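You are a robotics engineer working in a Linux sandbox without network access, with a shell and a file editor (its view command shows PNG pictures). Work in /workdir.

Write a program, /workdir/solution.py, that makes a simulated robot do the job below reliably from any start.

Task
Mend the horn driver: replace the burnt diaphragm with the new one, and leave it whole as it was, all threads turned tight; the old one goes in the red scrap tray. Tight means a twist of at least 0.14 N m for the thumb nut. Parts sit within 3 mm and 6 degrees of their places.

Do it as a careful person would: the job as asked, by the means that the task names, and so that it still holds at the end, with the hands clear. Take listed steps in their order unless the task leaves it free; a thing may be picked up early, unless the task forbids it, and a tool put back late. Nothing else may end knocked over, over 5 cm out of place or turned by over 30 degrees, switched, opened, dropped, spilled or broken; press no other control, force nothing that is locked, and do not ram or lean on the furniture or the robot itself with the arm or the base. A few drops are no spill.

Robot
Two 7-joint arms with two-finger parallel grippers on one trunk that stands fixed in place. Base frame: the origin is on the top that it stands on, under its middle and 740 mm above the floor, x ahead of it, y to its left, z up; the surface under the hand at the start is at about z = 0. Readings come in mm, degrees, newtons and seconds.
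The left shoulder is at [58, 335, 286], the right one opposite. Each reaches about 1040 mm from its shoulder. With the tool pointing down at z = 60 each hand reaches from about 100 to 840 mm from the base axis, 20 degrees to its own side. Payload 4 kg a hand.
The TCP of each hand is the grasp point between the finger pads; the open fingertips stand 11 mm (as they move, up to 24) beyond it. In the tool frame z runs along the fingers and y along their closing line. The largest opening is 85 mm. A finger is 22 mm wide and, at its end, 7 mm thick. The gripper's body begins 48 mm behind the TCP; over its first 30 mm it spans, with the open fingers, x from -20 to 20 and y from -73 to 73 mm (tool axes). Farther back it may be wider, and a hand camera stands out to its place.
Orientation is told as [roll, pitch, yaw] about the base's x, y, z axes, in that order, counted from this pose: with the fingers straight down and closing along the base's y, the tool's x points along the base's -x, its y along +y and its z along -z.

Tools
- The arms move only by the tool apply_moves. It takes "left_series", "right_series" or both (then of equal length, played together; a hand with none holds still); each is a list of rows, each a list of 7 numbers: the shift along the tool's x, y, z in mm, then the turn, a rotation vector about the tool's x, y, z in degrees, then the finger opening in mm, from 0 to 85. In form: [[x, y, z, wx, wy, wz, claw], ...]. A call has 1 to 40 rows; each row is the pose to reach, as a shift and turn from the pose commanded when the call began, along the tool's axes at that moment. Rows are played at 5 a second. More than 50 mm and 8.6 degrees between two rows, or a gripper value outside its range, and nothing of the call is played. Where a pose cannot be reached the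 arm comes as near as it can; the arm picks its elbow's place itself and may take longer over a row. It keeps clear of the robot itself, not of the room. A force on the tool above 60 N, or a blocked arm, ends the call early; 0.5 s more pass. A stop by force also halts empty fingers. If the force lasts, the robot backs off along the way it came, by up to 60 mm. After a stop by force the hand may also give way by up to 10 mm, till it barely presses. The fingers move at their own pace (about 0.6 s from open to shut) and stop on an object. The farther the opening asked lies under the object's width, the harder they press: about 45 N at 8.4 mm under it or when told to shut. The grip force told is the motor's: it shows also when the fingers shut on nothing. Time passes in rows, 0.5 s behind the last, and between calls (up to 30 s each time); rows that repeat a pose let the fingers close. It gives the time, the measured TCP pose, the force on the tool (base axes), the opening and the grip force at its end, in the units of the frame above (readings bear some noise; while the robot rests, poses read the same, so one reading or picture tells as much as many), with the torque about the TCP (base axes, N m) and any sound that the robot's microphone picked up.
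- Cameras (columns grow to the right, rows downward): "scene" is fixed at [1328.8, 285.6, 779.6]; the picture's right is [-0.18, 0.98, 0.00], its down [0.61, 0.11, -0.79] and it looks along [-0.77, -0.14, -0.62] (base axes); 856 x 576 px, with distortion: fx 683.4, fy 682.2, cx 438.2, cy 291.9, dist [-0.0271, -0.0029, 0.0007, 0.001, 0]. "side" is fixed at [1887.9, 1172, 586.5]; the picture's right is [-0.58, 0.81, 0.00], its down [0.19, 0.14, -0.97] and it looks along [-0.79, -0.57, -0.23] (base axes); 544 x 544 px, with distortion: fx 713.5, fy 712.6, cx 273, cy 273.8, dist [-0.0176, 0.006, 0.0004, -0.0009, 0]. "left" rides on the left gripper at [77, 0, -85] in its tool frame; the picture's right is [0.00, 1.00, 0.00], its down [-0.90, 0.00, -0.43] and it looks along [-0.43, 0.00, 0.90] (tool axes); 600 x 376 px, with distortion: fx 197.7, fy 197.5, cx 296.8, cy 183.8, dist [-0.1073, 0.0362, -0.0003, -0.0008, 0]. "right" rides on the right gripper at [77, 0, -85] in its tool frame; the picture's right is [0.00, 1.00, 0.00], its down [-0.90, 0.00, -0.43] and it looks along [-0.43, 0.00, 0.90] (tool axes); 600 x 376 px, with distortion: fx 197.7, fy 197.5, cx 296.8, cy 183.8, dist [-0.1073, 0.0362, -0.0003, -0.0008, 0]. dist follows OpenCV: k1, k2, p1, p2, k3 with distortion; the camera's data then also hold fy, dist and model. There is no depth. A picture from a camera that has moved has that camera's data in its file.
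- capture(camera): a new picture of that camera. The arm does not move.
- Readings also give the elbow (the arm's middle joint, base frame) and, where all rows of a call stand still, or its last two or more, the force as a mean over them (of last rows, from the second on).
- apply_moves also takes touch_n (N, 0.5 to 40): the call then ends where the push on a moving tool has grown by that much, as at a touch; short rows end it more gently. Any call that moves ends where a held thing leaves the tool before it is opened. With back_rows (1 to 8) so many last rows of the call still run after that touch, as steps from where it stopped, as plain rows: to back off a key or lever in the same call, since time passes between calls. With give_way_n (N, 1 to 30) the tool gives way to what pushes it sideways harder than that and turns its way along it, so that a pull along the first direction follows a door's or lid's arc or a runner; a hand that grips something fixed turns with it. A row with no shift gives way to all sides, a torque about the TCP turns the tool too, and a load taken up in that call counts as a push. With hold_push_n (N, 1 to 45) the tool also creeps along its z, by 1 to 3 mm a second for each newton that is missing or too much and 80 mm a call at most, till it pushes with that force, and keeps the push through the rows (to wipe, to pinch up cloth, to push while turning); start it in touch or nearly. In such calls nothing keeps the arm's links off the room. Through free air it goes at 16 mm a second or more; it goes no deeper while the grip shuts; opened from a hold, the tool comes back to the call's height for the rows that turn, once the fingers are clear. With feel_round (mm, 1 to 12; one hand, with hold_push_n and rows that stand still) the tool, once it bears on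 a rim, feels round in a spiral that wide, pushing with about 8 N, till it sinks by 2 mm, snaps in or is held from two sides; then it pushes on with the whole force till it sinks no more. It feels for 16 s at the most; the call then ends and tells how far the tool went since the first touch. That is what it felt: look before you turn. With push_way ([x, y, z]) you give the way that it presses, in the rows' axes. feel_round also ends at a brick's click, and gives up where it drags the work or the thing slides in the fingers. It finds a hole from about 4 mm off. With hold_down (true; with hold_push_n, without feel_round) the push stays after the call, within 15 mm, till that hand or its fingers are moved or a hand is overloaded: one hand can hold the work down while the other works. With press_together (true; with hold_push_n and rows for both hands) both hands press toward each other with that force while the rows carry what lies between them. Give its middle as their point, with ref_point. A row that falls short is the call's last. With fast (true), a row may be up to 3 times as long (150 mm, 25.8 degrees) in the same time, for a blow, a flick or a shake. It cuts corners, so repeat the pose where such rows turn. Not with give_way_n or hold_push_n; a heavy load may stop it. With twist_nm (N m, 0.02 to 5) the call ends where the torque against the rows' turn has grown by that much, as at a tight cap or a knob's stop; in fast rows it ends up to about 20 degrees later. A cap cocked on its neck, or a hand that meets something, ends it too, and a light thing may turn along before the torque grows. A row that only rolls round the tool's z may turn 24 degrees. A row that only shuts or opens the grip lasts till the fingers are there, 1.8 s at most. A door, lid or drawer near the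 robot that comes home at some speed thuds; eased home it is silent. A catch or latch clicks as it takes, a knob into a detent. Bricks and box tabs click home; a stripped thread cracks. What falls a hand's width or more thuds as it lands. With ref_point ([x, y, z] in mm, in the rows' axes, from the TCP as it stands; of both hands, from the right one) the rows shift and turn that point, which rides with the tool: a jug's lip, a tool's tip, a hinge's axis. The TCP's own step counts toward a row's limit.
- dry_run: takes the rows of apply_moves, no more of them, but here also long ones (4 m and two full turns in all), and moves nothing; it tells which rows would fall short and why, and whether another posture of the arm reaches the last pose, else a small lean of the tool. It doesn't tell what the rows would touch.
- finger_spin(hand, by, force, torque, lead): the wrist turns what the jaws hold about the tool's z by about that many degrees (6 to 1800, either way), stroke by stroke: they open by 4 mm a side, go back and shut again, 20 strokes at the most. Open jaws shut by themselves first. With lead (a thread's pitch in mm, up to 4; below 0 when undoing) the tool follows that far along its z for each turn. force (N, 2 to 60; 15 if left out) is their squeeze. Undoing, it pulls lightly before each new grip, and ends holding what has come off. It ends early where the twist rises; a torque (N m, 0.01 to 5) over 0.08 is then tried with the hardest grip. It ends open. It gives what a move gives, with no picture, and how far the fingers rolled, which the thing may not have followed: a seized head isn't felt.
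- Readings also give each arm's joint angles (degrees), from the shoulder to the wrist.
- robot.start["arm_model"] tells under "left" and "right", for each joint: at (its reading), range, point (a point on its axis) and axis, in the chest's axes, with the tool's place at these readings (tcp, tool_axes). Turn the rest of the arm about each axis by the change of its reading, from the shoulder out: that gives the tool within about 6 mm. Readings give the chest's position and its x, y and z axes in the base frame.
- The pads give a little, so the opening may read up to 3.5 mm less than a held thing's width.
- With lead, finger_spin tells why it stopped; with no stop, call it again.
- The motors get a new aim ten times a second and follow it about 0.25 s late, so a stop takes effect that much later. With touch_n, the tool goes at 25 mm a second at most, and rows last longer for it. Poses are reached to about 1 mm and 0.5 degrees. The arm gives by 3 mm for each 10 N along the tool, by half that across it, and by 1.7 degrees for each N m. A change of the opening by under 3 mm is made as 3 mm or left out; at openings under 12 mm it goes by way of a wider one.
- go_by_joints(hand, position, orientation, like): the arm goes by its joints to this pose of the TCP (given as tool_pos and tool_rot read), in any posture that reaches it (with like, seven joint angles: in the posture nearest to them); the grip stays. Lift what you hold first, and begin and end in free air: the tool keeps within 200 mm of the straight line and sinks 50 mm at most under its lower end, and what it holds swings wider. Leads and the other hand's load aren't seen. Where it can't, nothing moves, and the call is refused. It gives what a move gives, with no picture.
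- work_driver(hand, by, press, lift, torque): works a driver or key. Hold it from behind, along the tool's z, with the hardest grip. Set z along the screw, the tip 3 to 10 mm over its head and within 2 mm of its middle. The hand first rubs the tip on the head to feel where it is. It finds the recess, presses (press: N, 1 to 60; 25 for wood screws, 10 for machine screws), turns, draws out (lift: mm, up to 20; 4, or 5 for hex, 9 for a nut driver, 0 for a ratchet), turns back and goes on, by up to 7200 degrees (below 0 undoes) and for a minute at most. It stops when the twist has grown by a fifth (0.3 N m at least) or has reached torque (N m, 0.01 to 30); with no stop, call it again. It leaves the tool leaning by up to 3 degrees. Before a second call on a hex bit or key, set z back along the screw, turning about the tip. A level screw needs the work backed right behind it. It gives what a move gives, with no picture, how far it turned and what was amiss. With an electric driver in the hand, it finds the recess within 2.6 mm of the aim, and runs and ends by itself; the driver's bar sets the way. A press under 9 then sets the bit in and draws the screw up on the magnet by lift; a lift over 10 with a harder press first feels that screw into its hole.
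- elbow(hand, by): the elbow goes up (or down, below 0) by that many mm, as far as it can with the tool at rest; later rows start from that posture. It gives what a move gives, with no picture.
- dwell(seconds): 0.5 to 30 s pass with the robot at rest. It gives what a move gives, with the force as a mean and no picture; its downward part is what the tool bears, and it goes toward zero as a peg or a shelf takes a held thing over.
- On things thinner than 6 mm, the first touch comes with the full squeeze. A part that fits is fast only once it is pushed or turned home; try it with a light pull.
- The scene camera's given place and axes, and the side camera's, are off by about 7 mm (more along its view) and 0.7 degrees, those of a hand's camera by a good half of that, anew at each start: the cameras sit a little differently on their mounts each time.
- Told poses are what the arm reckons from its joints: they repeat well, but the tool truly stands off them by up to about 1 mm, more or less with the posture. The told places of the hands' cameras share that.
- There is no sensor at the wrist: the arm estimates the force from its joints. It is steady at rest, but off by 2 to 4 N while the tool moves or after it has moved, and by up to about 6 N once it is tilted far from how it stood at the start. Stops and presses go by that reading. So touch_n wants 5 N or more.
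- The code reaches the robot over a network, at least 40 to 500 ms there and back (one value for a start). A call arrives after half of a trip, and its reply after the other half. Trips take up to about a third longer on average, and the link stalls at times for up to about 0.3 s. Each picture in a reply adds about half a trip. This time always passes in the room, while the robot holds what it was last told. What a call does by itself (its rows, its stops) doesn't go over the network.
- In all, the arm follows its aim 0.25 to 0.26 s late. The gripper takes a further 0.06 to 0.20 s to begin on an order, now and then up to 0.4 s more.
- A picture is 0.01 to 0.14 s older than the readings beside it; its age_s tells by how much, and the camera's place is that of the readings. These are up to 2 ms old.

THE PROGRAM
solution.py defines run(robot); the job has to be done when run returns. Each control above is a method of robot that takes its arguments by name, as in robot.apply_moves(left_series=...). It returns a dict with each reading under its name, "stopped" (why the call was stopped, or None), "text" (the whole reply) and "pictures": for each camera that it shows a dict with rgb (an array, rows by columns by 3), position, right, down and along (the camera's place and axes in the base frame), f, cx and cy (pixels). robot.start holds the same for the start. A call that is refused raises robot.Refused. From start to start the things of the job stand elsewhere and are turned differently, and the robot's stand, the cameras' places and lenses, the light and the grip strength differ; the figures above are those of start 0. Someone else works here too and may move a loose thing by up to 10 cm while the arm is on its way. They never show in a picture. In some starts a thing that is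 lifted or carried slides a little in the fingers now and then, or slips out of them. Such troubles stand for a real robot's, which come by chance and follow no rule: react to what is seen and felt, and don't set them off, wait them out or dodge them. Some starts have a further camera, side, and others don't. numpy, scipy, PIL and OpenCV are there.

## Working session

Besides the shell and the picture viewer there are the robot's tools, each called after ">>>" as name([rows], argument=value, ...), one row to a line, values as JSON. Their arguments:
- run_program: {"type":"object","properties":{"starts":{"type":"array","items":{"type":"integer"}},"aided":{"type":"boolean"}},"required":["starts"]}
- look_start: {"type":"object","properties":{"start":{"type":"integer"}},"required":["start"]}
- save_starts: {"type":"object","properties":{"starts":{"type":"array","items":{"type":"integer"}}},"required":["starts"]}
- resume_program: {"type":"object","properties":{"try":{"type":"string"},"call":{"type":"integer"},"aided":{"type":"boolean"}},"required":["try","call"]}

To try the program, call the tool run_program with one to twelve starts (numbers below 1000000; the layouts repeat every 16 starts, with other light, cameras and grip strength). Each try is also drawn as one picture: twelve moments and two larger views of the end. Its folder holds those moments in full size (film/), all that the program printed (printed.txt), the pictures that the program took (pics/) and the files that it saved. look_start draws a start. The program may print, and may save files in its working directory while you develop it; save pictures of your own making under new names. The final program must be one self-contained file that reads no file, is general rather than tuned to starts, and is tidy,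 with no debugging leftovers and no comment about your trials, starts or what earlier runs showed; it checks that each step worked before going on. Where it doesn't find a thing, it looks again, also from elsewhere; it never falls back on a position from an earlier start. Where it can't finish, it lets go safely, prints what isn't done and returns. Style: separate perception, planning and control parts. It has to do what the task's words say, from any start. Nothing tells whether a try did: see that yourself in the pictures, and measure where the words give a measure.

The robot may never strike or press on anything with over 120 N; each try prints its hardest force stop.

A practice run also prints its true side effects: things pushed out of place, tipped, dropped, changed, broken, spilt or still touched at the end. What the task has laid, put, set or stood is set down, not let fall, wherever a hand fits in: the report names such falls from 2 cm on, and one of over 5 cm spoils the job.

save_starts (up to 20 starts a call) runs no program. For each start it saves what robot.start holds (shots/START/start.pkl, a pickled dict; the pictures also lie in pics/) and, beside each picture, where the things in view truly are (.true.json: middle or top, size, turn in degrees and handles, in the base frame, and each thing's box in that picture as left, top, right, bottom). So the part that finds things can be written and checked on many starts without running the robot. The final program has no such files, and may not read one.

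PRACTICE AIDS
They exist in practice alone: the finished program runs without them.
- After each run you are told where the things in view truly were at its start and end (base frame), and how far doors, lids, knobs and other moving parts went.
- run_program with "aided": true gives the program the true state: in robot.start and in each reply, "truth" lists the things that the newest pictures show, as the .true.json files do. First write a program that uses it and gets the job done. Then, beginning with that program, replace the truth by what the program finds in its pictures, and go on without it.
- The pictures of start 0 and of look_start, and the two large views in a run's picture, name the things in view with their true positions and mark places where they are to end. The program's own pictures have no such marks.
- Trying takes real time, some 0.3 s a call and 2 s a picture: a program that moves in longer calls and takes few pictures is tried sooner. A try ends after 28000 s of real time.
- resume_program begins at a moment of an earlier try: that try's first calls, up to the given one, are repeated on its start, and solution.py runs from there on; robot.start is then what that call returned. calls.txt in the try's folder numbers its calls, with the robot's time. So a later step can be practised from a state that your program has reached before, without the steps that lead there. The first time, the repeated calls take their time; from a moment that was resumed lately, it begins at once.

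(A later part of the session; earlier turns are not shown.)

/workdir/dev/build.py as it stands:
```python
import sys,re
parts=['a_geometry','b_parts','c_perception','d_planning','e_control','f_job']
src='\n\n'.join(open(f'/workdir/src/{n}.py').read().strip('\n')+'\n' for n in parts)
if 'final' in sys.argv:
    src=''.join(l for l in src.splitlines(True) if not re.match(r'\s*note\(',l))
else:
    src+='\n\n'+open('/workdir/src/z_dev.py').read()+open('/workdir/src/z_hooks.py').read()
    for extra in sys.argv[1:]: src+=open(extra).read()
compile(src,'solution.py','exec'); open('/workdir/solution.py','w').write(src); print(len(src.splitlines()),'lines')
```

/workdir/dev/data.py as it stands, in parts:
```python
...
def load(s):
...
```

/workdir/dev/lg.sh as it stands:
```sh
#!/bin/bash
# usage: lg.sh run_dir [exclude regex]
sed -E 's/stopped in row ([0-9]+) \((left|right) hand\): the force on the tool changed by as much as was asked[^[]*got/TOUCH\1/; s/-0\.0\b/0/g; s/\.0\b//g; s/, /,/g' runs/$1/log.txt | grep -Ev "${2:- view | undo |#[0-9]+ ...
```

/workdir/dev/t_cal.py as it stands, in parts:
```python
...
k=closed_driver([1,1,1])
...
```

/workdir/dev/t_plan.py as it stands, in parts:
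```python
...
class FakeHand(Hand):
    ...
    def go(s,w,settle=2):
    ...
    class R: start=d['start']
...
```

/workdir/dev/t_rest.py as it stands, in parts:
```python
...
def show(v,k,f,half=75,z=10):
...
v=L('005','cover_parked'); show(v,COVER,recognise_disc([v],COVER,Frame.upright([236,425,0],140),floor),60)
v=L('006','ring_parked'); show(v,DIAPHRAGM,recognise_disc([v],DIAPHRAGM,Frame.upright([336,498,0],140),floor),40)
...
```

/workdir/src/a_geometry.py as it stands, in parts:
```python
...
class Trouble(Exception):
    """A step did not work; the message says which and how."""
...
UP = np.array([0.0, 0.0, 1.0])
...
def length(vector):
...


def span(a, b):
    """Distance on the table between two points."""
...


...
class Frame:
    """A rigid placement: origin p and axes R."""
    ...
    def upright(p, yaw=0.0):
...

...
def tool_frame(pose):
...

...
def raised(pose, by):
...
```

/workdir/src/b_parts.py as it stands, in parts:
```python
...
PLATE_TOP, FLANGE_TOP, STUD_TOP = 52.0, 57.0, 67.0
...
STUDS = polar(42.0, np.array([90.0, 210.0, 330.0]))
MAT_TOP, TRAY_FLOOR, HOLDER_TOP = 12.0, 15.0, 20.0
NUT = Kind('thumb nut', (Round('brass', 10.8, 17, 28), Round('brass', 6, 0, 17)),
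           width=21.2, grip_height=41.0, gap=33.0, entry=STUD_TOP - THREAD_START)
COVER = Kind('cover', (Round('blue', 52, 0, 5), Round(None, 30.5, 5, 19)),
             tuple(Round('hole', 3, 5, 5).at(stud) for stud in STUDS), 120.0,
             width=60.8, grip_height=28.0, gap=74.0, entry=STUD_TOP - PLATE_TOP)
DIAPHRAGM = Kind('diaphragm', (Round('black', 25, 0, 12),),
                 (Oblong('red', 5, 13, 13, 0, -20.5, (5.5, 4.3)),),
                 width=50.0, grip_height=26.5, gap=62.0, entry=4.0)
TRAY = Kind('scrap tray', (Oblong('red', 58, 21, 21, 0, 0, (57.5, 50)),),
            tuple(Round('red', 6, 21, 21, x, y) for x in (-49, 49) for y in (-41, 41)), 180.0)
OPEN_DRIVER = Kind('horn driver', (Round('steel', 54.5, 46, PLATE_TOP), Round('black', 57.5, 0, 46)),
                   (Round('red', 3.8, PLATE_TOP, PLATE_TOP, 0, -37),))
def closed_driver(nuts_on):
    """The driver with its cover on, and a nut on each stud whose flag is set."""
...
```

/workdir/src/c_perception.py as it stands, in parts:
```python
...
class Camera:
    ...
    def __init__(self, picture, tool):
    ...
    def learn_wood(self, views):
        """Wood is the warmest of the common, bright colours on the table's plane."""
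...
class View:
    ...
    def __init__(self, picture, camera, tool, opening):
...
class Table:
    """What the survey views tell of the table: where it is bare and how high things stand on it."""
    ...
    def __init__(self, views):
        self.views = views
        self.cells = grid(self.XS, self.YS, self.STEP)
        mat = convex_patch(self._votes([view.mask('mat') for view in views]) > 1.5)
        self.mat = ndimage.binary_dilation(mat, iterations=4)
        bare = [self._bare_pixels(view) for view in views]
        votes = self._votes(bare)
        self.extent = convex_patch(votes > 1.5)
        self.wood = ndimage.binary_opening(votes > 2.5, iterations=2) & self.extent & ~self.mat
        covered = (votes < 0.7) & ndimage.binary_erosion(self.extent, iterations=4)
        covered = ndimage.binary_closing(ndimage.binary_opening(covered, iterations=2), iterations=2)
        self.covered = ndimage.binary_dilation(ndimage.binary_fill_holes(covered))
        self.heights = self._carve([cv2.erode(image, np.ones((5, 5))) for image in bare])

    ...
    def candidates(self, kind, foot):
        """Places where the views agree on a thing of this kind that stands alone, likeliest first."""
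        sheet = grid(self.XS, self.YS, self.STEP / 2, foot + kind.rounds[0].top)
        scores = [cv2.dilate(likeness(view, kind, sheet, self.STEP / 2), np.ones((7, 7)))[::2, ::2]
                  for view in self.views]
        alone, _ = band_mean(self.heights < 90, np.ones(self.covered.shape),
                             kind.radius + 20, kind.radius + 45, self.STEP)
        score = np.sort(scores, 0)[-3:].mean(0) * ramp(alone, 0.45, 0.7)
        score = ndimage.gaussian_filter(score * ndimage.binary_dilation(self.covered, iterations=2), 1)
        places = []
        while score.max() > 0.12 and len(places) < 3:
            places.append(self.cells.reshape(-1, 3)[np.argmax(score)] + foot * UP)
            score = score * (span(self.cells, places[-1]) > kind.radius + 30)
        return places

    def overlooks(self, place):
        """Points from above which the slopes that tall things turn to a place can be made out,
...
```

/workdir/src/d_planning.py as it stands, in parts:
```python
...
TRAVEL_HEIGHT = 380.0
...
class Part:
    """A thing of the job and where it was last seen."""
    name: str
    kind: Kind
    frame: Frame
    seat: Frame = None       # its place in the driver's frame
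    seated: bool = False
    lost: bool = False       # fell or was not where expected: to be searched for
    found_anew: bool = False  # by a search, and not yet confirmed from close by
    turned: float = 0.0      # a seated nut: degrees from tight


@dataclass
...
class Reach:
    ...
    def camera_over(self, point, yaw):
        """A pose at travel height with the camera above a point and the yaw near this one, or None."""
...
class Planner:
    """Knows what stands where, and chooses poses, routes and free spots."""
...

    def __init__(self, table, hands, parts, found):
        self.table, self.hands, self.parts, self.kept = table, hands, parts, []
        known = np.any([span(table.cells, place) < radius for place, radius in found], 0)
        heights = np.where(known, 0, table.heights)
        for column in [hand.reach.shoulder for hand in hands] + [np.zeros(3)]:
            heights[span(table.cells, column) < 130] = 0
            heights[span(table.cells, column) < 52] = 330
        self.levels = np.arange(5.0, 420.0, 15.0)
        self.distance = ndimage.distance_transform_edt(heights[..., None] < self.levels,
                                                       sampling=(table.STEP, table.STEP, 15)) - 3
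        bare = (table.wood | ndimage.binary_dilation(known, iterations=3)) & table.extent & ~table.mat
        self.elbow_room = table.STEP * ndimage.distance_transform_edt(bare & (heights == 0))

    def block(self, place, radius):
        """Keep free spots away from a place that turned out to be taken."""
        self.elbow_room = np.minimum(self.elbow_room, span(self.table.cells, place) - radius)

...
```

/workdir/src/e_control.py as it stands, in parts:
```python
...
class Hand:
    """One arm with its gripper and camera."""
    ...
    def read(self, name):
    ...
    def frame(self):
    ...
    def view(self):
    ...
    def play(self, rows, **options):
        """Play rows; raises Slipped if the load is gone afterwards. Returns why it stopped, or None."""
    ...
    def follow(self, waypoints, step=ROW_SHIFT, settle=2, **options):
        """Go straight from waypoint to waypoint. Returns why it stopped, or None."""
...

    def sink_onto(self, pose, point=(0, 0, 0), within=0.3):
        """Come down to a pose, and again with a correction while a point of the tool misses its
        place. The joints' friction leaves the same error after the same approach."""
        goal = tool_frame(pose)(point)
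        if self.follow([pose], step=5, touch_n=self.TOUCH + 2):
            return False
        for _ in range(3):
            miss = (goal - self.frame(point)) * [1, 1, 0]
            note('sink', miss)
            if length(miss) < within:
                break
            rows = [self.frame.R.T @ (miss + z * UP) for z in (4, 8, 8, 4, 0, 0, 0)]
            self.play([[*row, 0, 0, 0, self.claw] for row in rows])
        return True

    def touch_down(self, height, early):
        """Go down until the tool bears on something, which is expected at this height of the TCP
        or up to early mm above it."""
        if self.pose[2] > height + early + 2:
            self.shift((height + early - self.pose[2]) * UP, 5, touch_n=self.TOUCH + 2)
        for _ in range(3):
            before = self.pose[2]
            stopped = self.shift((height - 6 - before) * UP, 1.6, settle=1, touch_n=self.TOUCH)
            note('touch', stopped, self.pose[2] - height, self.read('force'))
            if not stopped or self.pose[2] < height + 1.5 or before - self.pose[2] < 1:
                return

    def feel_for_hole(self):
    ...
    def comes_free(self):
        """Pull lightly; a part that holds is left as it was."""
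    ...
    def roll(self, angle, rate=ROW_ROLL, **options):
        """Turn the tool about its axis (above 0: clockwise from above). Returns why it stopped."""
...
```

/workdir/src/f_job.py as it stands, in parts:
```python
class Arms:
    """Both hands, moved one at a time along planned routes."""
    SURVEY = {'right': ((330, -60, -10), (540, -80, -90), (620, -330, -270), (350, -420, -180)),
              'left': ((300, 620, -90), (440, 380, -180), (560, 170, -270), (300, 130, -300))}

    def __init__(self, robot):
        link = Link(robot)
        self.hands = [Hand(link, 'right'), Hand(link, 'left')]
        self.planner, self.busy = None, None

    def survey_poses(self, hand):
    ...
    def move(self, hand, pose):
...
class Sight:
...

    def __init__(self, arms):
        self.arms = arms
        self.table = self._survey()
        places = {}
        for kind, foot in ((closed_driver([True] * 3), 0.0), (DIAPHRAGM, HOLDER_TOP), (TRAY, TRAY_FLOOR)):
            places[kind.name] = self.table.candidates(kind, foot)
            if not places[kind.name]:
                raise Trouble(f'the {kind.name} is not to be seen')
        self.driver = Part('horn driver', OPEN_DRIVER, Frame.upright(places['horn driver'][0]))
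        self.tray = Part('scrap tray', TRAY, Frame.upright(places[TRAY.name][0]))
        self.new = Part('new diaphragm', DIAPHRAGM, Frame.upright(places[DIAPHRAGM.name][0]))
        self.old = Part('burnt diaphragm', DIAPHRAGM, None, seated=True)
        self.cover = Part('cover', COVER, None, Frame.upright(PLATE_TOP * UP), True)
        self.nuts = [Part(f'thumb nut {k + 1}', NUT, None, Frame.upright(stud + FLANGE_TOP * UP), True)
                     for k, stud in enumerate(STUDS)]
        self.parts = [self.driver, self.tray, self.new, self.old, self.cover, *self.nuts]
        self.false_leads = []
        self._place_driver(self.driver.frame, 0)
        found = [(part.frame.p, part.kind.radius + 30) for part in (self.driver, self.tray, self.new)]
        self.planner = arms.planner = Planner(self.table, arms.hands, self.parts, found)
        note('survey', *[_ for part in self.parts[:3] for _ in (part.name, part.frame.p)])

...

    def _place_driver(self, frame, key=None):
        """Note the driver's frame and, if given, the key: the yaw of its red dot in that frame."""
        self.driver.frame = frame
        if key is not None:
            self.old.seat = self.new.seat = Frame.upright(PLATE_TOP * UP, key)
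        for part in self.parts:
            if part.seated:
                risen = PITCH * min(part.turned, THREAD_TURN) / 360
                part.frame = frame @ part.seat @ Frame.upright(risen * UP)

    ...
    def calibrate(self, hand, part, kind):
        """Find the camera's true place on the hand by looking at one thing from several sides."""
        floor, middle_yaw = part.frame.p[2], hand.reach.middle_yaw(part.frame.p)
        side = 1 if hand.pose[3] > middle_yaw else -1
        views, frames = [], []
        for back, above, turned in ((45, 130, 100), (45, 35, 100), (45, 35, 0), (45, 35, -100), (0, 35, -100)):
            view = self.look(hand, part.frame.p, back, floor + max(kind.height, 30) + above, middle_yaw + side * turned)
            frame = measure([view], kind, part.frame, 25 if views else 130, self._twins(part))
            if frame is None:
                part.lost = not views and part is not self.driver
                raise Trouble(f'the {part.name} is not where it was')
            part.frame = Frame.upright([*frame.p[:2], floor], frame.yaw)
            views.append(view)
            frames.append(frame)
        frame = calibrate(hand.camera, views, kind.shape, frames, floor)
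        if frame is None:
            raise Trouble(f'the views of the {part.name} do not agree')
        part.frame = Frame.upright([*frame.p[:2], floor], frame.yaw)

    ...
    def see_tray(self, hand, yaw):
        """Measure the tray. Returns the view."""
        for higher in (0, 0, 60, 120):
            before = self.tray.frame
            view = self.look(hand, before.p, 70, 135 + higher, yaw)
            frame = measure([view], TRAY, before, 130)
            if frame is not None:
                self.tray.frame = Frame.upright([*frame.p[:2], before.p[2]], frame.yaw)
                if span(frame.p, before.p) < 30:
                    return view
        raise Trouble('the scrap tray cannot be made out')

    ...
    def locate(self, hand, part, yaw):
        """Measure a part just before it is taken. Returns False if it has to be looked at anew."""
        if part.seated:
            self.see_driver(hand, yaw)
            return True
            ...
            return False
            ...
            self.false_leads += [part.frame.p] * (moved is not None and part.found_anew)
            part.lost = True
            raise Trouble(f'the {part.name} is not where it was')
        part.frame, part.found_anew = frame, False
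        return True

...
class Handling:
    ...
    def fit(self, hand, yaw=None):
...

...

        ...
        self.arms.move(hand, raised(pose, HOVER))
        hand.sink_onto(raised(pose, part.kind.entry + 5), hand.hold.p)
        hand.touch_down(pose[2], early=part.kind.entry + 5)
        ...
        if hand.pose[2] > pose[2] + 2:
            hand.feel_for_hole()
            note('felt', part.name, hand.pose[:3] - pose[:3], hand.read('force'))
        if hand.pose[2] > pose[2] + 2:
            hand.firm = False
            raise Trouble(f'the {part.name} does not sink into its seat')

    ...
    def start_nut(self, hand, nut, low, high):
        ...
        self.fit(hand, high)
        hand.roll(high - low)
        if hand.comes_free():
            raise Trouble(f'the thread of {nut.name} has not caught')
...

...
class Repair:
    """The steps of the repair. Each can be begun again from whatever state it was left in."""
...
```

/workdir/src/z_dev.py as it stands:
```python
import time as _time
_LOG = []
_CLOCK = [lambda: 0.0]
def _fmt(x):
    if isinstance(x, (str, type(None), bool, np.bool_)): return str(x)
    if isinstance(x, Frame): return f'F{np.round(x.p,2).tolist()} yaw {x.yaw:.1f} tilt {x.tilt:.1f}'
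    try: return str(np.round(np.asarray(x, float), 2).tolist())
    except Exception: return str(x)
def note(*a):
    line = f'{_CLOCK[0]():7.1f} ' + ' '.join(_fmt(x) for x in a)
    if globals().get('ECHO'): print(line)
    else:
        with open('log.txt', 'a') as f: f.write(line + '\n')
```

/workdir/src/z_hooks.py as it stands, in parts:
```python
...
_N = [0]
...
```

```bash
cd /workdir && python3 dev/t_rest.py 2>&1 | sed -n '/=====/,$p' | cut -c1-170; cat dev/t_plan.py; cat dev/data.py; ls dev; ls runs | tr '\n' ' '
```

```text
exec(open('/workdir/dev/lib.py').read())
class FakeHand(Hand):
    def __init__(s,link,side):
        Hand.__init__(s,link,side); s._pose=Hand.pose.fget(s) if False else None
    pose=property(lambda s:s._pose); frame=property(lambda s:tool_frame(s._pose))
    def read(s,n): return 85.
    def go(s,w,settle=2):
        s.dist=getattr(s,'dist',0)+length(np.diff(np.array([s._pose,*w])[:,:3],axis=0)).sum(); s._pose=w[-1]
    def raise_elbow(s): pass
for s in map(int,sys.argv[1:]) if sys.argv[1:] else range(16):
    d=load(s); cams,V,S=build(d); tr=d['truth']; t0=time.time()
    class R: start=d['start']
    arms=Arms.__new__(Arms); link=Link(R); arms.hands=[FakeHand(link,'right'),FakeHand(link,'left')]; arms.busy=None
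    for h in arms.hands: h._pose=arms.survey_poses(h)[-1]
    Sight._survey=lambda self:Table([V[k] for k in S]); ECHO=False; note=lambda *a:None
    rep=Repair(arms); si=rep.sight; P=rep.planner
    si._place_driver(Frame.upright([*tr['horn driver']['centre'][:2],0],tr['horn driver']['yaw']),0)
    si.tray.frame=Frame.upright([*tr['red scrap tray']['top'][:2],15],tr['red scrap tray']['yaw']); si.new.frame=Frame.upright([*tr['new diaphragm']['centre'][:2],20],tr['new diaphragm']['yaw'])
    out=[f"{s:2d} D{si.driver.frame.p[:2].astype(int)}"]
    def carry(part,goal):
        fussy=True
        for _ in range(3):
            hand,pose,stops=P.next_move(part,goal,arms.busy,fussy); hand.claw=part.kind.gap
            c,_,top=P.bulk(part); arms.move(hand,P.viewpoint(hand,c,50,top+75,pose[3])); arms.move(hand,raised(pose,HOVER)); hand._pose=pose; hand.take_on(part); part.seated=False; hand._pose=raised(pose,HOVER)
            tg=goal.targets if stops is None else next(st for st in P.stopovers(part,{hand,goal.hand},goal.near) if st and P.put_pose(hand,st) is not None)
            put=P.put_pose(hand,tg); arms.move(hand,raised(put,HOVER)); part.frame=tool_frame(put)@hand.hold; hand.load=None
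            out.append(f"{part.name[:3]}:{hand.side[0]}{'' if stops is None else part.frame.p[:2].astype(int)}"+(f"L{length(put[4:]):.0f}" if length(put[4:])>1 else ''))
            fussy=False
            if stops is None or not goal.targets: return
        out.append('LOOP')
    try:
        w=rep.worker(); arms.move(w,P.viewpoint(w,si.driver.frame.p,45,120,w.reach.middle_yaw(si.driver.frame.p)))
        P.keep_spot(si.old,arms.hands,si.driver.frame.p); P.keep_spot(si.cover,[w],si.driver.frame.p)
        for n in si.nuts:
            h,lo,hi=rep.handling.turner(n); out.append(f'{h.side[0]}{hi-lo:.0f}/{P.sector(h,n)[2]:.0f}'); carry(n,Goal(h,si.driver.frame.p))
        carry(si.cover,Goal(w,si.driver.frame.p))
        carry(si.old,Goal(arms.hands[0],si.old.frame.p,tuple(si.tray.frame@Frame.upright([0,0,0],y) for y in range(0,360,15))))
        carry(si.new,Goal(w,si.driver.frame.p,(si.driver.frame@si.new.seat,),True))
        carry(si.cover,Goal(w,si.driver.frame.p,(si.driver.frame@si.cover.seat,),True))
    except Trouble as e: out.append(str(e))
    print(' '.join(out),'%.0fs'%(time.time()-t0),[int(getattr(h,'dist',0)) for h in arms.hands],flush=True)
import pickle, glob, json, numpy as np
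def load(s):
    f=sorted(glob.glob(f'/workdir/runs/00[89]_start{s}/data.pkl'))[-1]
    return pickle.load(open(f,'rb'))
arm2.py
base.py
build.py
data.py
geo.py
geo2.py
lg.sh
lib.py
t_cal.py
t_close.py
t_held.py
t_held2.py
t_map.py
t_plan.py
t_rest.py
t_survey.py
t_sv.py
t_wood.py
002_start0 003_start0 004_start0 005_start0 006_start0 007_start0 008_start1 008_start10 008_start12 008_start4 009_start0 009_start11 009_start13 009_start14 009_start15 009_start2 009_start3 009_start5 009_start6 009_start7 009_start8 009_start9 010_start0 010_start10 010_start13 010_start14 
```

```bash
cd /workdir && python3 dev/t_rest.py 2>&1 | tail -8 | cut -c1-170; cat dev/t_cal.py | head -20; python3 - <<'E'
import sys; sys.path.insert(0,'dev')
from data import *
for s in range(16):
    tr=load(s)['truth']
    print(s,{k[:10]:([int(x) for x in (v.get('centre') or v.get('top'))[:2]]) for k,v in tr.items() if 'nut' not in k and 'cover' not in k and 'burnt' not in k})
E
```

```text
    and _is_type(type, cls, dataclasses, dataclasses.KW_ONLY,
        ~~~~~~~~^^^^^^^^^^^^^^^^^^^^^^^^^^^^^^^^^^^^^^^^^^^^^
                 _is_kw_only))):
                 ^^^^^^^^^^^^
    ns = sys.modules.get(cls.__module__).__dict__
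         ^^^^^^^^^^^^^^^^^^^^^^^^^^^^^^^^^^^^^^^^
AttributeError: 'NoneType' object has no attribute '__dict__'. Did you mean: '__dir__'?
exec(open('/workdir/dev/lib.py').read())
cams,V,S=build(load(0)); cam=cams['left']; told=cam.mount
def L(run,n,op=None):
    d=pickle.load(open(f'/workdir/runs/{run}_start0/{n}.pkl','rb')); v=View(d['pic'],cam,Frame(d['p'],d['R']),op or d.get('opening',85)); v.truth=d['truth']; return v
views=[L('003',f'cal{i}') for i in range(4)]
for v in views: print(v.tool.p, Frame(v.tool.p,v.tool.R@TOOL_DOWN).yaw)
k=closed_driver([1,1,1])
frames=[measure([v],k,Frame.upright([360,375,0],24),40) for v in views]
t0=time.time(); f,s=calibrate(cam,views,k.shape,frames,0); cam.calibrated=True
print(_fmt(f),s,cam.mount.p-told.p,rotvec(cam.mount.R@told.R.T),time.time()-t0)
if __name__=='__main__':
  for v in views+[L('003','n0_130')]:
    measure([v],k,f,40)
  sheet([draw(v,k.shape,f,4,90,f([0,0,60])) for v in views],2)
0 {'horn drive': [574, -255], 'new diaphr': [733, -318], 'red scrap ': [766, -183], 'teal tour ': [734, 349], 'scrap tray': [766, -183]}
1 {'horn drive': [557, -374], 'new diaphr': [721, -423], 'red scrap ': [700, -285], 'teal tour ': [734, 249], 'scrap tray': [700, -285]}
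2 {'horn drive': [539, -172], 'new diaphr': [696, -240], 'red scrap ': [677, -115], 'teal tour ': [584, 449], 'scrap tray': [677, -115]}
3 {'horn drive': [558, -387], 'new diaphr': [718, -448], 'red scrap ': [643, -272], 'teal tour ': [734, 249], 'scrap tray': [643, -272]}
4 {'horn drive': [558, -306], 'new diaphr': [718, -367], 'red scrap ': [838, -258], 'teal tour ': [734, 349], 'scrap tray': [838, -258]}
5 {'horn drive': [515, -207], 'new diaphr': [677, -261], 'red scrap ': [637, -89], 'teal tour ': [684, 449], 'scrap tray': [637, -89]}
6 {'horn drive': [579, -342], 'new diaphr': [736, -409], 'red scrap ': [703, -222], 'teal tour ': [684, 299], 'scrap tray': [703, -222]}
7 {'horn drive': [552, -181], 'new diaphr': [718, -222], 'red scrap ': [654, -52], 'teal tour ': [734, 449], 'scrap tray': [654, -52]}
8 {'horn drive': [615, -280], 'new diaphr': [766, -359], 'red scrap ': [739, -197], 'teal tour ': [734, 349], 'scrap tray': [739, -197]}
9 {'horn drive': [523, -342], 'new diaphr': [680, -410], 'red scrap ': [715, -226], 'teal tour ': [684, 299], 'scrap tray': [715, -226]}
10 {'horn drive': [535, -348], 'new diaphr': [693, -412], 'red scrap ': [742, -291], 'scrap tray': [742, -291], 'teal tour ': [734, 249]}
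11 {'horn drive': [644, -188], 'new diaphr': [803, -250], 'red scrap ': [737, -83], 'scrap tray': [737, -83], 'teal tour ': [734, 449]}
12 {'horn drive': [520, -214], 'new diaphr': [681, -272], 'red scrap ': [645, -148], 'teal tour ': [584, 449], 'scrap tray': [645, -148]}
13 {'horn drive': [532, -154], 'new diaphr': [691, -216], 'red scrap ': [813, -107], 'teal tour ': [634, 449], 'scrap tray': [813, -107]}
14 {'horn drive': [641, -444], 'new diaphr': [798, -512], 'red scrap ': [706, -334], 'scrap tray': [706, -334], 'teal tour ': [684, 199]}
15 {'horn drive': [556, -169], 'new diaphr': [710, -243], 'red scrap ': [747, -96], 'teal tour ': [734, 449], 'scrap tray': [747, -96]}
```

```bash
cd /workdir && python3 - <<'E'
def sub(p,a,b):
    s=open(p).read(); assert s.count(a)==1,(p,a,s.count(a)); open(p,'w').write(s.replace(a,b))
P='src/c_perception.py'; D='src/d_planning.py'; C='src/e_control.py'; J='src/f_job.py'
sub(P,"np.sort(scores, 0)[-3:].mean(0)","np.sort(scores, 0)[-2:].mean(0)")
sub(D,"""    turned: float = 0.0      # a seated nut: degrees from tight
""","""    turned: float = 0.0      # a seated nut: degrees from tight
    leads: tuple = ()        # further places where the survey saw its like, until it is confirmed
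""")
s=open(D).read()
a=s.index("    def __init__(self, table, hands, parts, found):"); b=s.index("    def block(self, place, radius):")
s=s[:a]+'''    def __init__(self, table, hands, parts):
        self.table, self.hands, self.parts, self.kept = table, hands, parts, []
        self.levels = np.arange(5.0, 420.0, 15.0)
        self.chart()

    def chart(self):
        """Map the obstacles: all that the survey saw standing, except the parts, which may move."""
        table = self.table
        known = np.any([span(table.cells, part.frame.p) < part.kind.radius + 30 for part in self.parts], 0)
        heights = np.where(known, 0, table.heights)
        for column in [hand.reach.shoulder for hand in self.hands] + [np.zeros(3)]:
            heights[span(table.cells, column) < 130] = 0
            heights[span(table.cells, column) < 52] = 330
        self.distance = ndimage.distance_transform_edt(heights[..., None] < self.levels,
                                                       sampling=(table.STEP, table.STEP, 15)) - 3
        bare = (table.wood | ndimage.binary_dilation(known, iterations=3)) & table.extent & ~table.mat
        self.elbow_room = table.STEP * ndimage.distance_transform_edt(bare & (heights == 0))

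'''+s[b:]
open(D,'w').write(s)
E
sed -n '/def chart/,/elbow_room = /p' src/d_planning.py | head -3
```

```text
    def chart(self):
        """Map the obstacles: all that the survey saw standing, except the parts, which may move."""
        table = self.table
```

```bash
cd /workdir && cat > /tmp/sub.py <<'E'
def sub(p,a,b):
    s=open(p).read(); assert s.count(a)==1,(p,a,s.count(a)); open(p,'w').write(s.replace(a,b))
def cut(p,a,b,new):
    s=open(p).read(); assert s.count(a)==1,(a,s.count(a)); i=s.index(a); j=s.index(b,i+1) if b else len(s); open(p,'w').write(s[:i]+new+s[j:])
G='/workdir/src/a_geometry.py'; B='/workdir/src/b_parts.py'; P='/workdir/src/c_perception.py'; D='/workdir/src/d_planning.py'; C='/workdir/src/e_control.py'; J='/workdir/src/f_job.py'
E
cp /tmp/sub.py dev/sub.py; python3 - <<'E'
exec(open('/workdir/dev/sub.py').read())
cut(D,"    def __init__(self, table, hands, parts):","        heights = np.where(known",'''    def __init__(self, table, hands, parts):
        self.table, self.hands, self.parts = table, hands, parts
        self.levels = np.arange(5.0, 420.0, 15.0)
        self.surveyed, self.kept = {}, []

    def chart(self, *parts):
        """Map the obstacles: all that the survey saw standing, except these parts where they are."""
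        table = self.table
        self.surveyed.update({part: part.frame.p for part in parts})
        known = np.any([span(table.cells, place) < part.kind.radius + 30
                        for part, place in self.surveyed.items()], 0)
''')
sub(J,"""'right': ((330, -60, -10), (540, -80, -90), (620, -330, -270), (350, -420, -180)),""",
"""'right': ((330, -60, -10), (540, -80, -90), (580, -330, -90), (620, -330, -270), (350, -420, -180)),""")
cut(J,"    def __init__(self, arms):\n        self.arms = arms\n        self.table","    def _place_driver",'''    SOUGHT = ((closed_driver([True] * 3), 0.0), (TRAY, TRAY_FLOOR), (DIAPHRAGM, HOLDER_TOP))

    def __init__(self, arms):
        self.arms = arms
        self.driver = Part('horn driver', OPEN_DRIVER)
        self.tray = Part('scrap tray', TRAY)
        self.new = Part('new diaphragm', DIAPHRAGM)
        self.old = Part('burnt diaphragm', DIAPHRAGM, seated=True)
        self.cover = Part('cover', COVER, seat=Frame.upright(PLATE_TOP * UP), seated=True)
        self.nuts = [Part(f'thumb nut {k + 1}', NUT, seat=Frame.upright(stud + FLANGE_TOP * UP), seated=True)
                     for k, stud in enumerate(STUDS)]
        self.parts = [self.driver, self.tray, self.new, self.old, self.cover, *self.nuts]
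        self.false_leads = []
        self.table = self._survey()
        for part, sought in zip(self.parts, self.SOUGHT):
            places = self.table.candidates(*sought)
            if not places:
                raise Trouble(f'the {part.name} is not to be seen')
            part.frame, part.leads = Frame.upright(places[0]), places[1:]
            note('survey', part.name, places)
        self._place_driver(self.driver.frame, 0)
        self.planner = arms.planner = Planner(self.table, arms.hands, self.parts)
        self.planner.chart(self.driver, self.tray, self.new)

    def _survey(self):
        """Look over the whole table from high up, with one hand after the other; and again from
        between those poses if a thing doesn't show."""
        right, left = self.arms.hands
        views = []

        def visit(hand, poses):
            for pose in poses:
                hand.go([pose])
                views.append(hand.view())

        for hand in (right, left):
            views.append(hand.view())
            hand.go([raised(hand.pose, TRAVEL_HEIGHT - hand.pose[2])], settle=0)
        tours = {hand: np.array(self.arms.survey_poses(hand)) for hand in (right, left)}
        visit(left, tours[left][:1])
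        visit(right, tours[right])
        visit(left, tours[left][1:])
        for hand in (right, left):
            hand.camera.learn_wood([view for view in views if view.camera is hand.camera])
        table = Table(views)
        if not all(table.candidates(*sought) for sought in self.SOUGHT):
            for hand in (left, right):
                visit(hand, ((tours[hand][1:] + tours[hand][:-1]) / 2)[::-1])
            right.go([right.reach.parked])
            table = Table(views)
        for place in table.candidates(*self.SOUGHT[0])[:1]:
            poses = [left.reach.camera_over(*overlook) for overlook in table.overlooks(place)]
            visit(left, [pose for pose in poses if pose is not None])
        return Table(views)

    def _follow_lead(self, part):
        """Take the next place where the survey saw its like for a part's. False if there is none."""
        if not part.leads:
            return False
        part.frame, part.leads, part.lost = Frame.upright(part.leads[0]), part.leads[1:], False
        self._place_driver(self.driver.frame)
        self.planner.chart(part)
        return True

''')
sub(D,"""    kind: Kind
    frame: Frame
""","""    kind: Kind
    frame: Frame = None
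""")
sub(P,"self.views = views\n        self.cells","self.views = list(views)\n        self.cells")
sub(J,"""                part.lost = not views and part is not self.driver
""","""                part.lost = not views and not self._follow_lead(part) and part is not self.driver
""")
sub(J,"""        part.frame = Frame.upright([*frame.p[:2], floor], frame.yaw)

    def see_driver""","""        part.frame, part.leads = Frame.upright([*frame.p[:2], floor], frame.yaw), ()

    def see_driver""")
sub(J,"""                self.tray.frame = Frame.upright([*frame.p[:2], before.p[2]], frame.yaw)
                if span(frame.p, before.p) < 30:
                    return view
""","""                self.tray.frame, self.tray.leads = Frame.upright([*frame.p[:2], TRAY_FLOOR], frame.yaw), ()
                if span(frame.p, before.p) < 30:
                    return view
        self._follow_lead(self.tray)
""")
sub(J,"""            part.lost = True
            raise Trouble(f'the {part.name} is not where it was')
        part.frame, part.found_anew = frame, False
""","""            part.lost = not self._follow_lead(part)
            raise Trouble(f'the {part.name} is not where it was')
        part.frame, part.found_anew, part.leads = frame, False, ()
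""")
cut(C,"    def sink_onto","    def touch_down",'''    def sink_onto(self, pose, point=(0, 0, 0), within=0.8):
        """Come down to a pose, and again with a correction while a point of the tool misses its
        place. Returns False if the tool met something on the way."""
        goal = tool_frame(pose)(point)
        if self.follow([pose], step=5, touch_n=self.TOUCH + 2):
            return False
        for _ in range(2):
            miss = (goal - self.frame(point)) * [1, 1, 0]
            note('sink', miss)
            if length(miss) < within:
                break
            rows = [self.frame.R.T @ (miss + z * UP) for z in (4, 8, 8, 4, 0, 0, 0)]
            self.play([[*row, 0, 0, 0, self.claw] for row in rows])
        return True

''')
sub(J,"hand.sink_onto(raised(pose, part.kind.entry + 5), hand.hold.p)","hand.sink_onto(raised(pose, part.kind.entry + 5), hand.hold.p, within=0.4)")
sub(J,"""            hand.feel_for_hole()
            note('felt', part.name, hand.pose[:3] - pose[:3], hand.read('force'))
        if hand.pose[2] > pose[2] + 2:
""","""            hand.feel_for_hole()
            note('felt', part.name, hand.pose[:3] - pose[:3], hand.read('force'))
            hand.touch_down(pose[2], early=part.kind.entry + 5)
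        if hand.pose[2] > pose[2] + 2.5:
""")
E
cat >> src/z_hooks.py <<'E'

import io as _io, os as _os
class _Pk(_pickle.Pickler):
    def persistent_id(self, o):
        if o is _ROBOT[0]: return 'robot'
        if isinstance(o, (type, Kind)):
            for k in ('NUT','COVER','DIAPHRAGM','TRAY','OPEN_DRIVER'):
                if o is globals()[k]: return k
            if isinstance(o, type) and globals().get(o.__name__) is o and o.__module__ == Frame.__module__: return o.__name__
        return None
    def reducer_override(self, o):
        if isinstance(o, Table):
            return _copyreg._reconstructor, (Table, object, None), {k: v for k, v in o.__dict__.items() if k != 'views'}
        if isinstance(o, Link):
            return _copyreg._reconstructor, (Link, object, None), dict(robot=o.robot, readings={k: v for k, v in o.readings.items() if k != 'pictures'})
        return NotImplemented
class _Up(_pickle.Unpickler):
    def persistent_load(self, k): return _ROBOT[0] if k == 'robot' else globals()[k]
import copyreg as _copyreg, gzip as _gzip
_ROBOT = [None]
_attempt = Repair.attempt
def _saving_attempt(self, step, part):
    k = [s[1:] for s in self.steps()].index((step, part)) if (step, part) != (self.scrap, self.sight.old) or not self.sight.cover.seated else 12
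    note('   state', k, 'call', _N[0])
    self._n = _N[0]
    with _gzip.open(f'state{k}.pkl', 'wb', 1) as f: _Pk(f).dump(self)
    return _attempt(self, step, part)
Repair.attempt = _saving_attempt
_run2 = run
def run(robot):
    _ROBOT[0] = robot
    if globals().get('RESUME'):
        folder, k = RESUME
        rep = _Up(_gzip.open(f'/workdir/runs/{folder}/state{k}.pkl')).load(); _N[0] = rep._n
        _steps = Repair.steps; first = [True]
        def steps(self):
            s = _steps(self)
            if first: first.pop(); return s[k:globals().get('UNTIL')]
            return s
        Repair.steps = steps
        Arms.__init__ = lambda self, robot: None
        Repair.__init__ = lambda self, arms: self.__dict__.update(rep.__dict__)
        _CLOCK[0] = lambda: rep.arms.hands[0].link.readings['t']
    _run2(robot)
E
python3 dev/build.py; sed -i "s/Sight._survey=lambda self:Table/Sight._survey=lambda self:Table/" dev/t_plan.py; python3 dev/t_plan.py 0 14 2>&1 | cut -c1-250
```

```text
2037 lines
 0 D[362 375] l190/31 thu:l[470 445] l190/31 thu:l[545 445] l190/31 thu:l[395 250] cov:l[515 295] bur:l[305 220] bur:rL6 new:r[305 220] new:l cov:l 8s [4521, 4466]
14 D[463 270] l50/22 thu:l[350 220] l190/32 thu:l[335 295] l190/32 thu:l[275 190] cov:l[290  70] bur:l[410 145] bur:r new:r[410 145]L11 new:l cov:l 7s [4898, 5146]
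```

```bash
cd /workdir && python3 - <<'E'
exec(open('/workdir/dev/sub.py').read())
sub(J,"""        hand.roll(high - low)
        if hand.comes_free():""","""        hand.roll(high - low, hold_push_n=Hand.TOUCH)
        note('started', hand.pose, hand.read('force'), hand.read('wrist_torque'))
        if hand.comes_free():""")
E
python3 dev/build.py
```

```text
2038 lines
```

>>> run_program(starts=[0,14,4,12], aided=true)

```text
start 0: the program ran to its end; ended at 1105 s after 401 calls; force stops 0; side effects: none; picture: runs/011_start0/film.png
truly, at the start (base frame, mm): horn driver middle [362.0, 375.0, 34.0], turned 144.0 degrees; new diaphragm middle [733.0, -318.0, 27.0], turned -1.0 degrees; driver back cover middle [362.0, 375.0, 62.0], turned 144.0 degrees; thumb nut middle [337.0, 341.0, 71.0], turned 144.0 degrees; thumb nut middle [404.0, 370.0, 71.0], turned 144.0 degrees; thumb nut middle [345.0, 413.0, 71.0], turned 144.0 degrees; red scrap tray top [766.0, -183.0, 15.0], turned -2.0 degrees; horn driver leaflet middle [606.0, 76.0, 133.0], turned 4.0 degrees; teal tour t-shirt middle [734.0, 349.0, 41.0], its own corners (two of the hem, then the upper outer ends) [[690.0, 213.0, 2.0], [716.0, 349.0, 1.0], [811.0, 263.0, 3.0], [655.0, 279.0, 1.0]], the middle of its top edge [743.0, 488.0, 9.0], 13% lying open
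truly, at the end (base frame, mm): horn driver middle [361.0, 376.0, 34.0], turned 144.0 degrees; new diaphragm middle [361.0, 375.0, 59.0], turned 143.0 degrees; driver back cover middle [360.0, 376.0, 62.0], turned 144.0 degrees; thumb nut middle [336.0, 342.0, 71.0], turned -132.0 degrees; thumb nut middle [402.0, 371.0, 71.0], turned -74.0 degrees; thumb nut middle [343.0, 414.0, 71.0], turned -89.0 degrees; burnt diaphragm middle [767.0, -183.0, 23.0], turned 134.0 degrees; red scrap tray top [767.0, -183.0, 15.0], turned -2.0 degrees
The horn driver is mended.
t 1105.0

start 14: the program ran to its end; ended at 1199 s after 456 calls; force stops 0; side effects: none; picture: runs/011_start14/film.png
truly, at the start (base frame, mm): horn driver middle [463.0, 270.0, 34.0], turned -127.0 degrees; new diaphragm middle [798.0, -512.0, 27.0], turned -3.0 degrees; driver back cover middle [463.0, 270.0, 62.0], turned -127.0 degrees; thumb nut middle [496.0, 245.0, 71.0], turned -127.0 degrees; thumb nut middle [468.0, 312.0, 71.0], turned -127.0 degrees; thumb nut middle [424.0, 254.0, 71.0], turned -127.0 degrees; red scrap tray top [706.0, -334.0, 15.0], turned -78.0 degrees; horn driver leaflet middle [627.0, -60.0, 133.0], turned -3.0 degrees
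truly, at the end (base frame, mm): horn driver middle [461.0, 271.0, 34.0], turned -126.0 degrees; new diaphragm middle [461.0, 272.0, 59.0], turned -126.0 degrees; driver back cover middle [462.0, 271.0, 62.0], turned -125.0 degrees; thumb nut middle [495.0, 246.0, 71.0], turned -134.0 degrees; thumb nut middle [465.0, 313.0, 71.0], turned 22.0 degrees; thumb nut middle [423.0, 254.0, 71.0], turned -30.0 degrees; burnt diaphragm middle [706.0, -335.0, 23.0], turned -153.0 degrees; red scrap tray top [706.0, -334.0, 15.0], turned -78.0 degrees
The horn driver is mended.
t 1199.2

start 4: the program ran to its end; ended at 219 s after 75 calls; force stops 0; side effects: none; picture: runs/011_start4/film.png
truly, at the start (base frame, mm): horn driver middle [243.0, 252.0, 34.0], turned -178.0 degrees; new diaphragm middle [718.0, -367.0, 27.0], turned 0.0 degrees; driver back cover middle [243.0, 252.0, 62.0], turned -178.0 degrees; thumb nut middle [245.0, 210.0, 71.0], turned -178.0 degrees; thumb nut middle [279.0, 275.0, 71.0], turned -178.0 degrees; thumb nut middle [206.0, 272.0, 71.0], turned -178.0 degrees; red scrap tray top [838.0, -258.0, 15.0], turned 0.0 degrees; horn driver leaflet middle [642.0, 18.0, 133.0], turned -9.0 degrees; teal tour t-shirt middle [734.0, 349.0, 41.0], its own corners (two of the hem, then the upper outer ends) [[690.0, 213.0, 2.0], [716.0, 349.0, 1.0], [811.0, 263.0, 3.0], [655.0, 279.0, 1.0]], the middle of its top edge [743.0, 488.0, 9.0], 13% lying open
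truly, at the end (base frame, mm): horn driver middle [244.0, 252.0, 34.0], turned -178.0 degrees; new diaphragm middle [718.0, -367.0, 27.0], turned 0.0 degrees; driver back cover middle [244.0, 252.0, 62.0], turned -178.0 degrees; thumb nut middle [245.0, 210.0, 71.0], turned -177.0 degrees; thumb nut middle [319.0, 333.0, 14.0], turned -54.0 degrees; thumb nut middle [206.0, 272.0, 71.0], turned -177.0 degrees; red scrap tray top [838.0, -258.0, 15.0], turned 0.0 degrees
the thumb nut 1 slipped out of the fingers; trying again
no hand can take the thumb nut 1 and put it where it belongs; trying again
no hand can take the thumb nut 1 and put it where it belongs; trying again
no hand can take the thumb nut 1 and put it where it belongs; trying again
no hand can take the thumb nut 1 and put it where it belongs; trying again
Stopped, as no hand can take the thumb nut 1 and put it where it belongs. Not done: take off thumb nut 1; take off thumb nut 2; take off thumb nut 3; take off cover; put the burnt diaphragm in the tray; fit the new diaphragm; fit the cover; screw on thumb nut 1; screw on thumb nut 2; screw on thumb nut 3; check the driver; check the tray.
t 219.0

start 12: the program ran to its end; ended at 243 s after 85 calls; force stops 0; side effects: none; picture: runs/011_start12/film.png
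truly, at the start (base frame, mm): horn driver middle [220.0, 518.0, 34.0], turned -166.0 degrees; new diaphragm middle [681.0, -272.0, 27.0], turned 1.0 degrees; driver back cover middle [220.0, 518.0, 62.0], turned -166.0 degrees; thumb nut middle [230.0, 477.0, 71.0], turned -166.0 degrees; thumb nut middle [251.0, 547.0, 71.0], turned -166.0 degrees; thumb nut middle [180.0, 530.0, 71.0], turned -166.0 degrees; red scrap tray top [645.0, -148.0, 15.0], turned 149.0 degrees; horn driver leaflet middle [481.0, 141.0, 133.0], turned 8.0 degrees; teal tour t-shirt middle [584.0, 449.0, 41.0], its own corners (two of the hem, then the upper outer ends) [[540.0, 313.0, 2.0], [566.0, 449.0, 1.0], [661.0, 363.0, 3.0], [505.0, 379.0, 1.0]], the middle of its top edge [593.0, 588.0, 9.0], 13% lying open; horn driver work board middle [520.0, -214.0, 10.0], turned 1.0 degrees; scrap tray middle [645.0, -148.0, 24.0], turned 149.0 degrees
truly, at the end (base frame, mm): horn driver middle [221.0, 518.0, 34.0], turned -167.0 degrees; new diaphragm middle [681.0, -272.0, 27.0], turned 1.0 degrees; driver back cover middle [221.0, 518.0, 62.0], turned -167.0 degrees; thumb nut middle [231.0, 477.0, 71.0], turned -167.0 degrees; thumb nut middle [410.0, 549.0, 14.0], turned -43.0 degrees; thumb nut middle [181.0, 530.0, 71.0], turned -167.0 degrees; red scrap tray top [645.0, -148.0, 15.0], turned 149.0 degrees
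thumb nut 2 is not on its stud; trying again
no hand can take the thumb nut 2 and put it where it belongs; trying again
no hand can take the thumb nut 2 and put it where it belongs; trying again
no hand can take the thumb nut 2 and put it where it belongs; trying again
no hand can take the thumb nut 2 and put it where it belongs; trying again
Stopped, as no hand can take the thumb nut 2 and put it where it belongs. Not done: take off thumb nut 2; take off thumb nut 3; take off cover; put the burnt diaphragm in the tray; fit the new diaphragm; fit the cover; screw on thumb nut 1; screw on thumb nut 2; screw on thumb nut 3; check the driver; check the tray.
t 242.9
```

```bash
cd /workdir; dev/lg.sh 011_start4 ' undo |#[0-9]+ apply_moves TOUCH| sink | elbow | bare ' 250 | sed -n '14,70p' | sed 's/horn driv[^;]*;//g; s/driver ba[^;]*;//'
```

```text
   53.9 survey scrap tray [[835,-260,15]]
   53.9 survey new diaphragm [[715,-370,20],[850,-190,20],[795,-215,20]]
   53.9 STEP measure the driver
   53.9    state 0 call 25
   69.8    #28 view 12 right [205,276,214,-207]  new diaph [718,-367,27] 0;  thumb nut [245,210,71] -178; thumb nut [279,275,71] -178; thumb nut [206,272,71] -178; red scrap [838,-258,15] 0
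   69.8 measure horn driver [243.69,251.05,4.62] -57.7 0.84 0.91 0.83
   72.2    #30 view 13 right [204,272,120,-208]  new diaph [718,-367,27] 0;  thumb nut [245,210,71] -178; thumb nut [279,275,71] -178; thumb nut [206,272,71] -178; red scrap [838,-258,15] 0
   72.2 measure horn driver [243.57,250.48,4.17] -57.84 0.88 1 0.86
   76.6    #32 view 14 right [231,208,120,-108]  new diaph [718,-367,27] 0;  thumb nut [245,210,71] -178; thumb nut [279,275,71] -178; thumb nut [206,272,71] -178; red scrap [838,-258,15] 0
   76.6 measure horn driver [244.28,252.5,4.06] -57.81 0.86 0.96 0.8
   81    #34 view 15 right [289,246,120,-7]  new diaph [718,-367,27] 0;  thumb nut [245,210,71] -178; thumb nut [279,275,71] -178; thumb nut [206,272,71] -178; red scrap [838,-258,15] 0
   81 measure horn driver [242.39,253.15,4.45] -58 0.87 0.96 0.91
   83.2    #36 view 16 right [242,253,120,-7]  new diaph [718,-367,27] 0;  thumb nut [245,210,71] -178; thumb nut [279,275,71] -178; thumb nut [206,272,71] -178; red scrap [838,-258,15] 0
   83.2 measure horn driver [242.81,252.94,4.11] -57.9 0.82 1 0.91
   83.2 calibrate [-1.08,-1.5,4.19,-0.17,0.07,-0.09,-0.1,-0.11,0.04,-0.13] [0.84,0.85,0.8,0.89,0.9]
   87.9    #38 view 17 right [230,210,120,-108]  new diaph [718,-367,27] 0;  thumb nut [245,210,71] -178; thumb nut [279,275,71] -178; thumb nut [206,272,71] -178; red scrap [838,-258,15] 0
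   87.9 measure horn driver [243.11,251.8,0] -57.72 0.83 1 0.83
   87.9 STEP take off thumb nut 1
   87.9    state 1 call 38
   87.9 turner thumb nut 1 [('right',-200,-10,30),('left',-284,-94,27)]
   92.6    #40 view 18 right [200,267,145,-200]  new diaph [718,-367,27] 0;  thumb nut [245,210,71] -178; thumb nut [279,275,71] -178; thumb nut [206,272,71] -178; red scrap [838,-258,15] 0
   92.6 measure horn driver [243.06,252.05,0] -57.62 0.83 1 0.84
  206.2    #70 apply_moves stopped in row 5 (right hand): the held thing left the tool; the commanded pose is now the measured one stopped in row 5 (right hand): the held thing left the tool; the commanded pose is now the measured one
  206.2 TROUBLE the thumb nut 1 slipped out of the fingers
  213    #74 view 19 right [259,218,200,-110]  new diaph [718,-367,27] 0;  thumb nut [245,210,71] -177; thumb nut [319,333,14] -54; thumb nut [206,272,71] -177; red scrap [838,-258,15] 0
  213 spot thumb nut 1 [184.9,266.94,0] 0.91
  213 move thumb nut 1 [('right',np.float64(-inf),False),('right',np.float64(-inf),False),('left',np.float64(-inf),False),('left',np.float64(-inf),False)] None
  213 TROUBLE no hand can take the thumb nut 1 and put it where it belongs
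  213 move thumb nut 1 [('right',np.float64(-inf),False),('right',np.float64(-inf),False),('left',np.float64(-inf),False),('left',np.float64(-inf),False)] None
  213 TROUBLE no hand can take the thumb nut 1 and put it where it belongs
  213 move thumb nut 1 [('right',np.float64(-inf),False),('right',np.float64(-inf),False),('left',np.float64(-inf),False),('left',np.float64(-inf),False)] None
  213 TROUBLE no hand can take the thumb nut 1 and put it where it belongs
  213 move thumb nut 1 [('right',np.float64(-inf),False),('right',np.float64(-inf),False),('left',np.float64(-inf),False),('left',np.float64(-inf),False)] None
  213 TROUBLE no hand can take the thumb nut 1 and put it where it belongs
  213 move thumb nut 1 [('right',np.float64(-inf),False),('right',np.float64(-inf),False),('left',np.float64(-inf),False),('left',np.float64(-inf),False)] None
  213 TROUBLE no hand can take the thumb nut 1 and put it where it belongs
```

```bash
cd /workdir && dev/lg.sh 011_start12 ' undo |#[0-9]+ apply_moves TOUCH| sink | elbow | bare ' 250 | sed -n '14,70p' | sed 's/horn driv[^;]*;//g; s/driver ba[^;]*;//'
```

```text
   53.2 survey scrap tray [[645,-150,15]]
   53.2 survey new diaphragm [[680,-275,20],[655,-80,20],[705,-110,20]]
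   53.2 STEP measure the driver
   53.2    state 0 call 24
   72.2    #28 view 12 left [191,559,215,-230]  new diaph [681,-272,27] 1;  thumb nut [230,477,71] -166; thumb nut [251,547,71] -166; thumb nut [180,530,71] -166; red scrap [645,-148,15] 149
   72.2 measure horn driver [224.92,522.23,3.23] -46.99 0.81 0.84 0.86
   75.2    #30 view 13 left [196,557,120,-229]  new diaph [681,-272,27] 1;  thumb nut [230,477,71] -166; thumb nut [251,547,71] -166; thumb nut [180,530,71] -166; red scrap [645,-148,15] 149
   75.2 measure horn driver [224.27,522.31,2.26] -47.09 0.83 0.72 0.84
   80    #32 view 14 left [196,487,145,-129]  new diaph [681,-272,27] 1;  thumb nut [230,477,71] -166; thumb nut [251,547,71] -166; thumb nut [180,530,71] -166; red scrap [645,-148,15] 149
   80 measure horn driver [215.53,521.47,2.27] -46.74 0.83 0.99 0.85
   85.1    #34 view 15 left [255,499,120,-30]  new diaph [681,-272,27] 1;  thumb nut [230,477,71] -166; thumb nut [251,547,71] -166; thumb nut [180,530,71] -166; red scrap [645,-148,15] 149
   85.1 measure horn driver [217.91,513.02,2.26] -46.85 0.84 0.92 0.91
   87.6    #36 view 16 left [218,512,120,-29]  new diaph [681,-272,27] 1;  thumb nut [230,477,71] -166; thumb nut [251,547,71] -166; thumb nut [180,530,71] -166; red scrap [645,-148,15] 149
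   87.6 measure horn driver [218.08,512.44,2.06] -46.87 0.81 0.99 0.91
   87.6 calibrate [0.92,4.5,2.42,-0.33,-0.15,-0.61,0.23,-0.12,0.05,0.66] [0.85,0.84,0.85,0.91,0.95]
   92.7    #38 view 17 left [191,484,144,-129]  new diaph [681,-272,27] 1;  thumb nut [230,477,71] -166; thumb nut [251,547,71] -166; thumb nut [180,530,71] -166; red scrap [645,-148,15] 149
   92.7 measure horn driver [220.32,518.39,0] -46.4 0.82 1 0.86
   92.7 STEP take off thumb nut 1
   92.7    state 1 call 38
   92.7 turner thumb nut 1 [('right',-22,28,-inf),('left',-221,-31,31)]
   97.5    #40 view 18 left [187,548,145,-221]  new diaph [681,-272,27] 1;  thumb nut [230,477,71] -166; thumb nut [251,547,71] -166; thumb nut [180,530,71] -166; red scrap [645,-148,15] 149
   97.5 measure horn driver [220.63,518.27,0] -46.45 0.8 0.69 0.89
  214.6    #73 view 19 left [451,511,109,-43]  new diaph [681,-272,27] 1;  thumb nut [231,477,71] -167; thumb nut [451,511,82] -55; thumb nut [181,530,71] -167; red scrap [645,-148,15] 149
  214.6 held thumb nut [0,0.11,41] [0.68,0.04,-0.11] [0,0.02,0] 0.77
  222 touch TOUCH11 0.81 [-1.1,-0.4,2.9]
  222 down thumb nut 1 0.81 [-1.1,-0.4,2.9]
  225.2 STEP take off thumb nut 2
  225.2    state 2 call 78
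  225.2 turner thumb nut 2 [('right',-18,32,-inf),('left',-211,-21,30)]
  231.3    #80 view 20 left [183,541,145,-211]  new diaph [681,-272,27] 1;  thumb nut [231,477,71] -167; thumb nut [410,549,14] -43; thumb nut [181,530,71] -167; red scrap [645,-148,15] 149
  231.3 measure horn driver [220.93,518.67,0] 73.17 0.83 0.67 0.58
  231.3 TROUBLE thumb nut 2 is not on its stud
  239.2    #84 view 21 left [150,479,200,-121]  new diaph [681,-272,27] 1;  thumb nut [231,477,71] -167; thumb nut [410,549,14] -43; thumb nut [181,530,71] -167; red scrap [645,-148,15] 149
  239.2 spot thumb nut 2 [176.68,526.79,0] 0.95
  239.2 move thumb nut 2 [('right',np.float64(-inf),False),('right',np.float64(-inf),False),('left',np.float64(-inf),False),('left',np.float64(-inf),False)] None
  239.2 TROUBLE no hand can take the thumb nut 2 and put it where it belongs
  239.2 move thumb nut 2 [('right',np.float64(-inf),False),('right',np.float64(-inf),False),('left',np.float64(-inf),False),('left',np.float64(-inf),False)] None
  239.2 TROUBLE no hand can take the thumb nut 2 and put it where it belongs
  239.2 move thumb nut 2 [('right',np.float64(-inf),False),('right',np.float64(-inf),False),('left',np.float64(-inf),False),('left',np.float64(-inf),False)] None
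  239.2 TROUBLE no hand can take the thumb nut 2 and put it where it belongs
  239.2 move thumb nut 2 [('right',np.float64(-inf),False),('right',np.float64(-inf),False),('left',np.float64(-inf),False),('left',np.float64(-inf),False)] None
  239.2 TROUBLE no hand can take the thumb nut 2 and put it where it belongs
  239.2 move thumb nut 2 [('right',np.float64(-inf),False),('right',np.float64(-inf),False),('left',np.float64(-inf),False),('left',np.float64(-inf),False)] None
  239.2 TROUBLE no hand can take the thumb nut 2 and put it where it belongs
```

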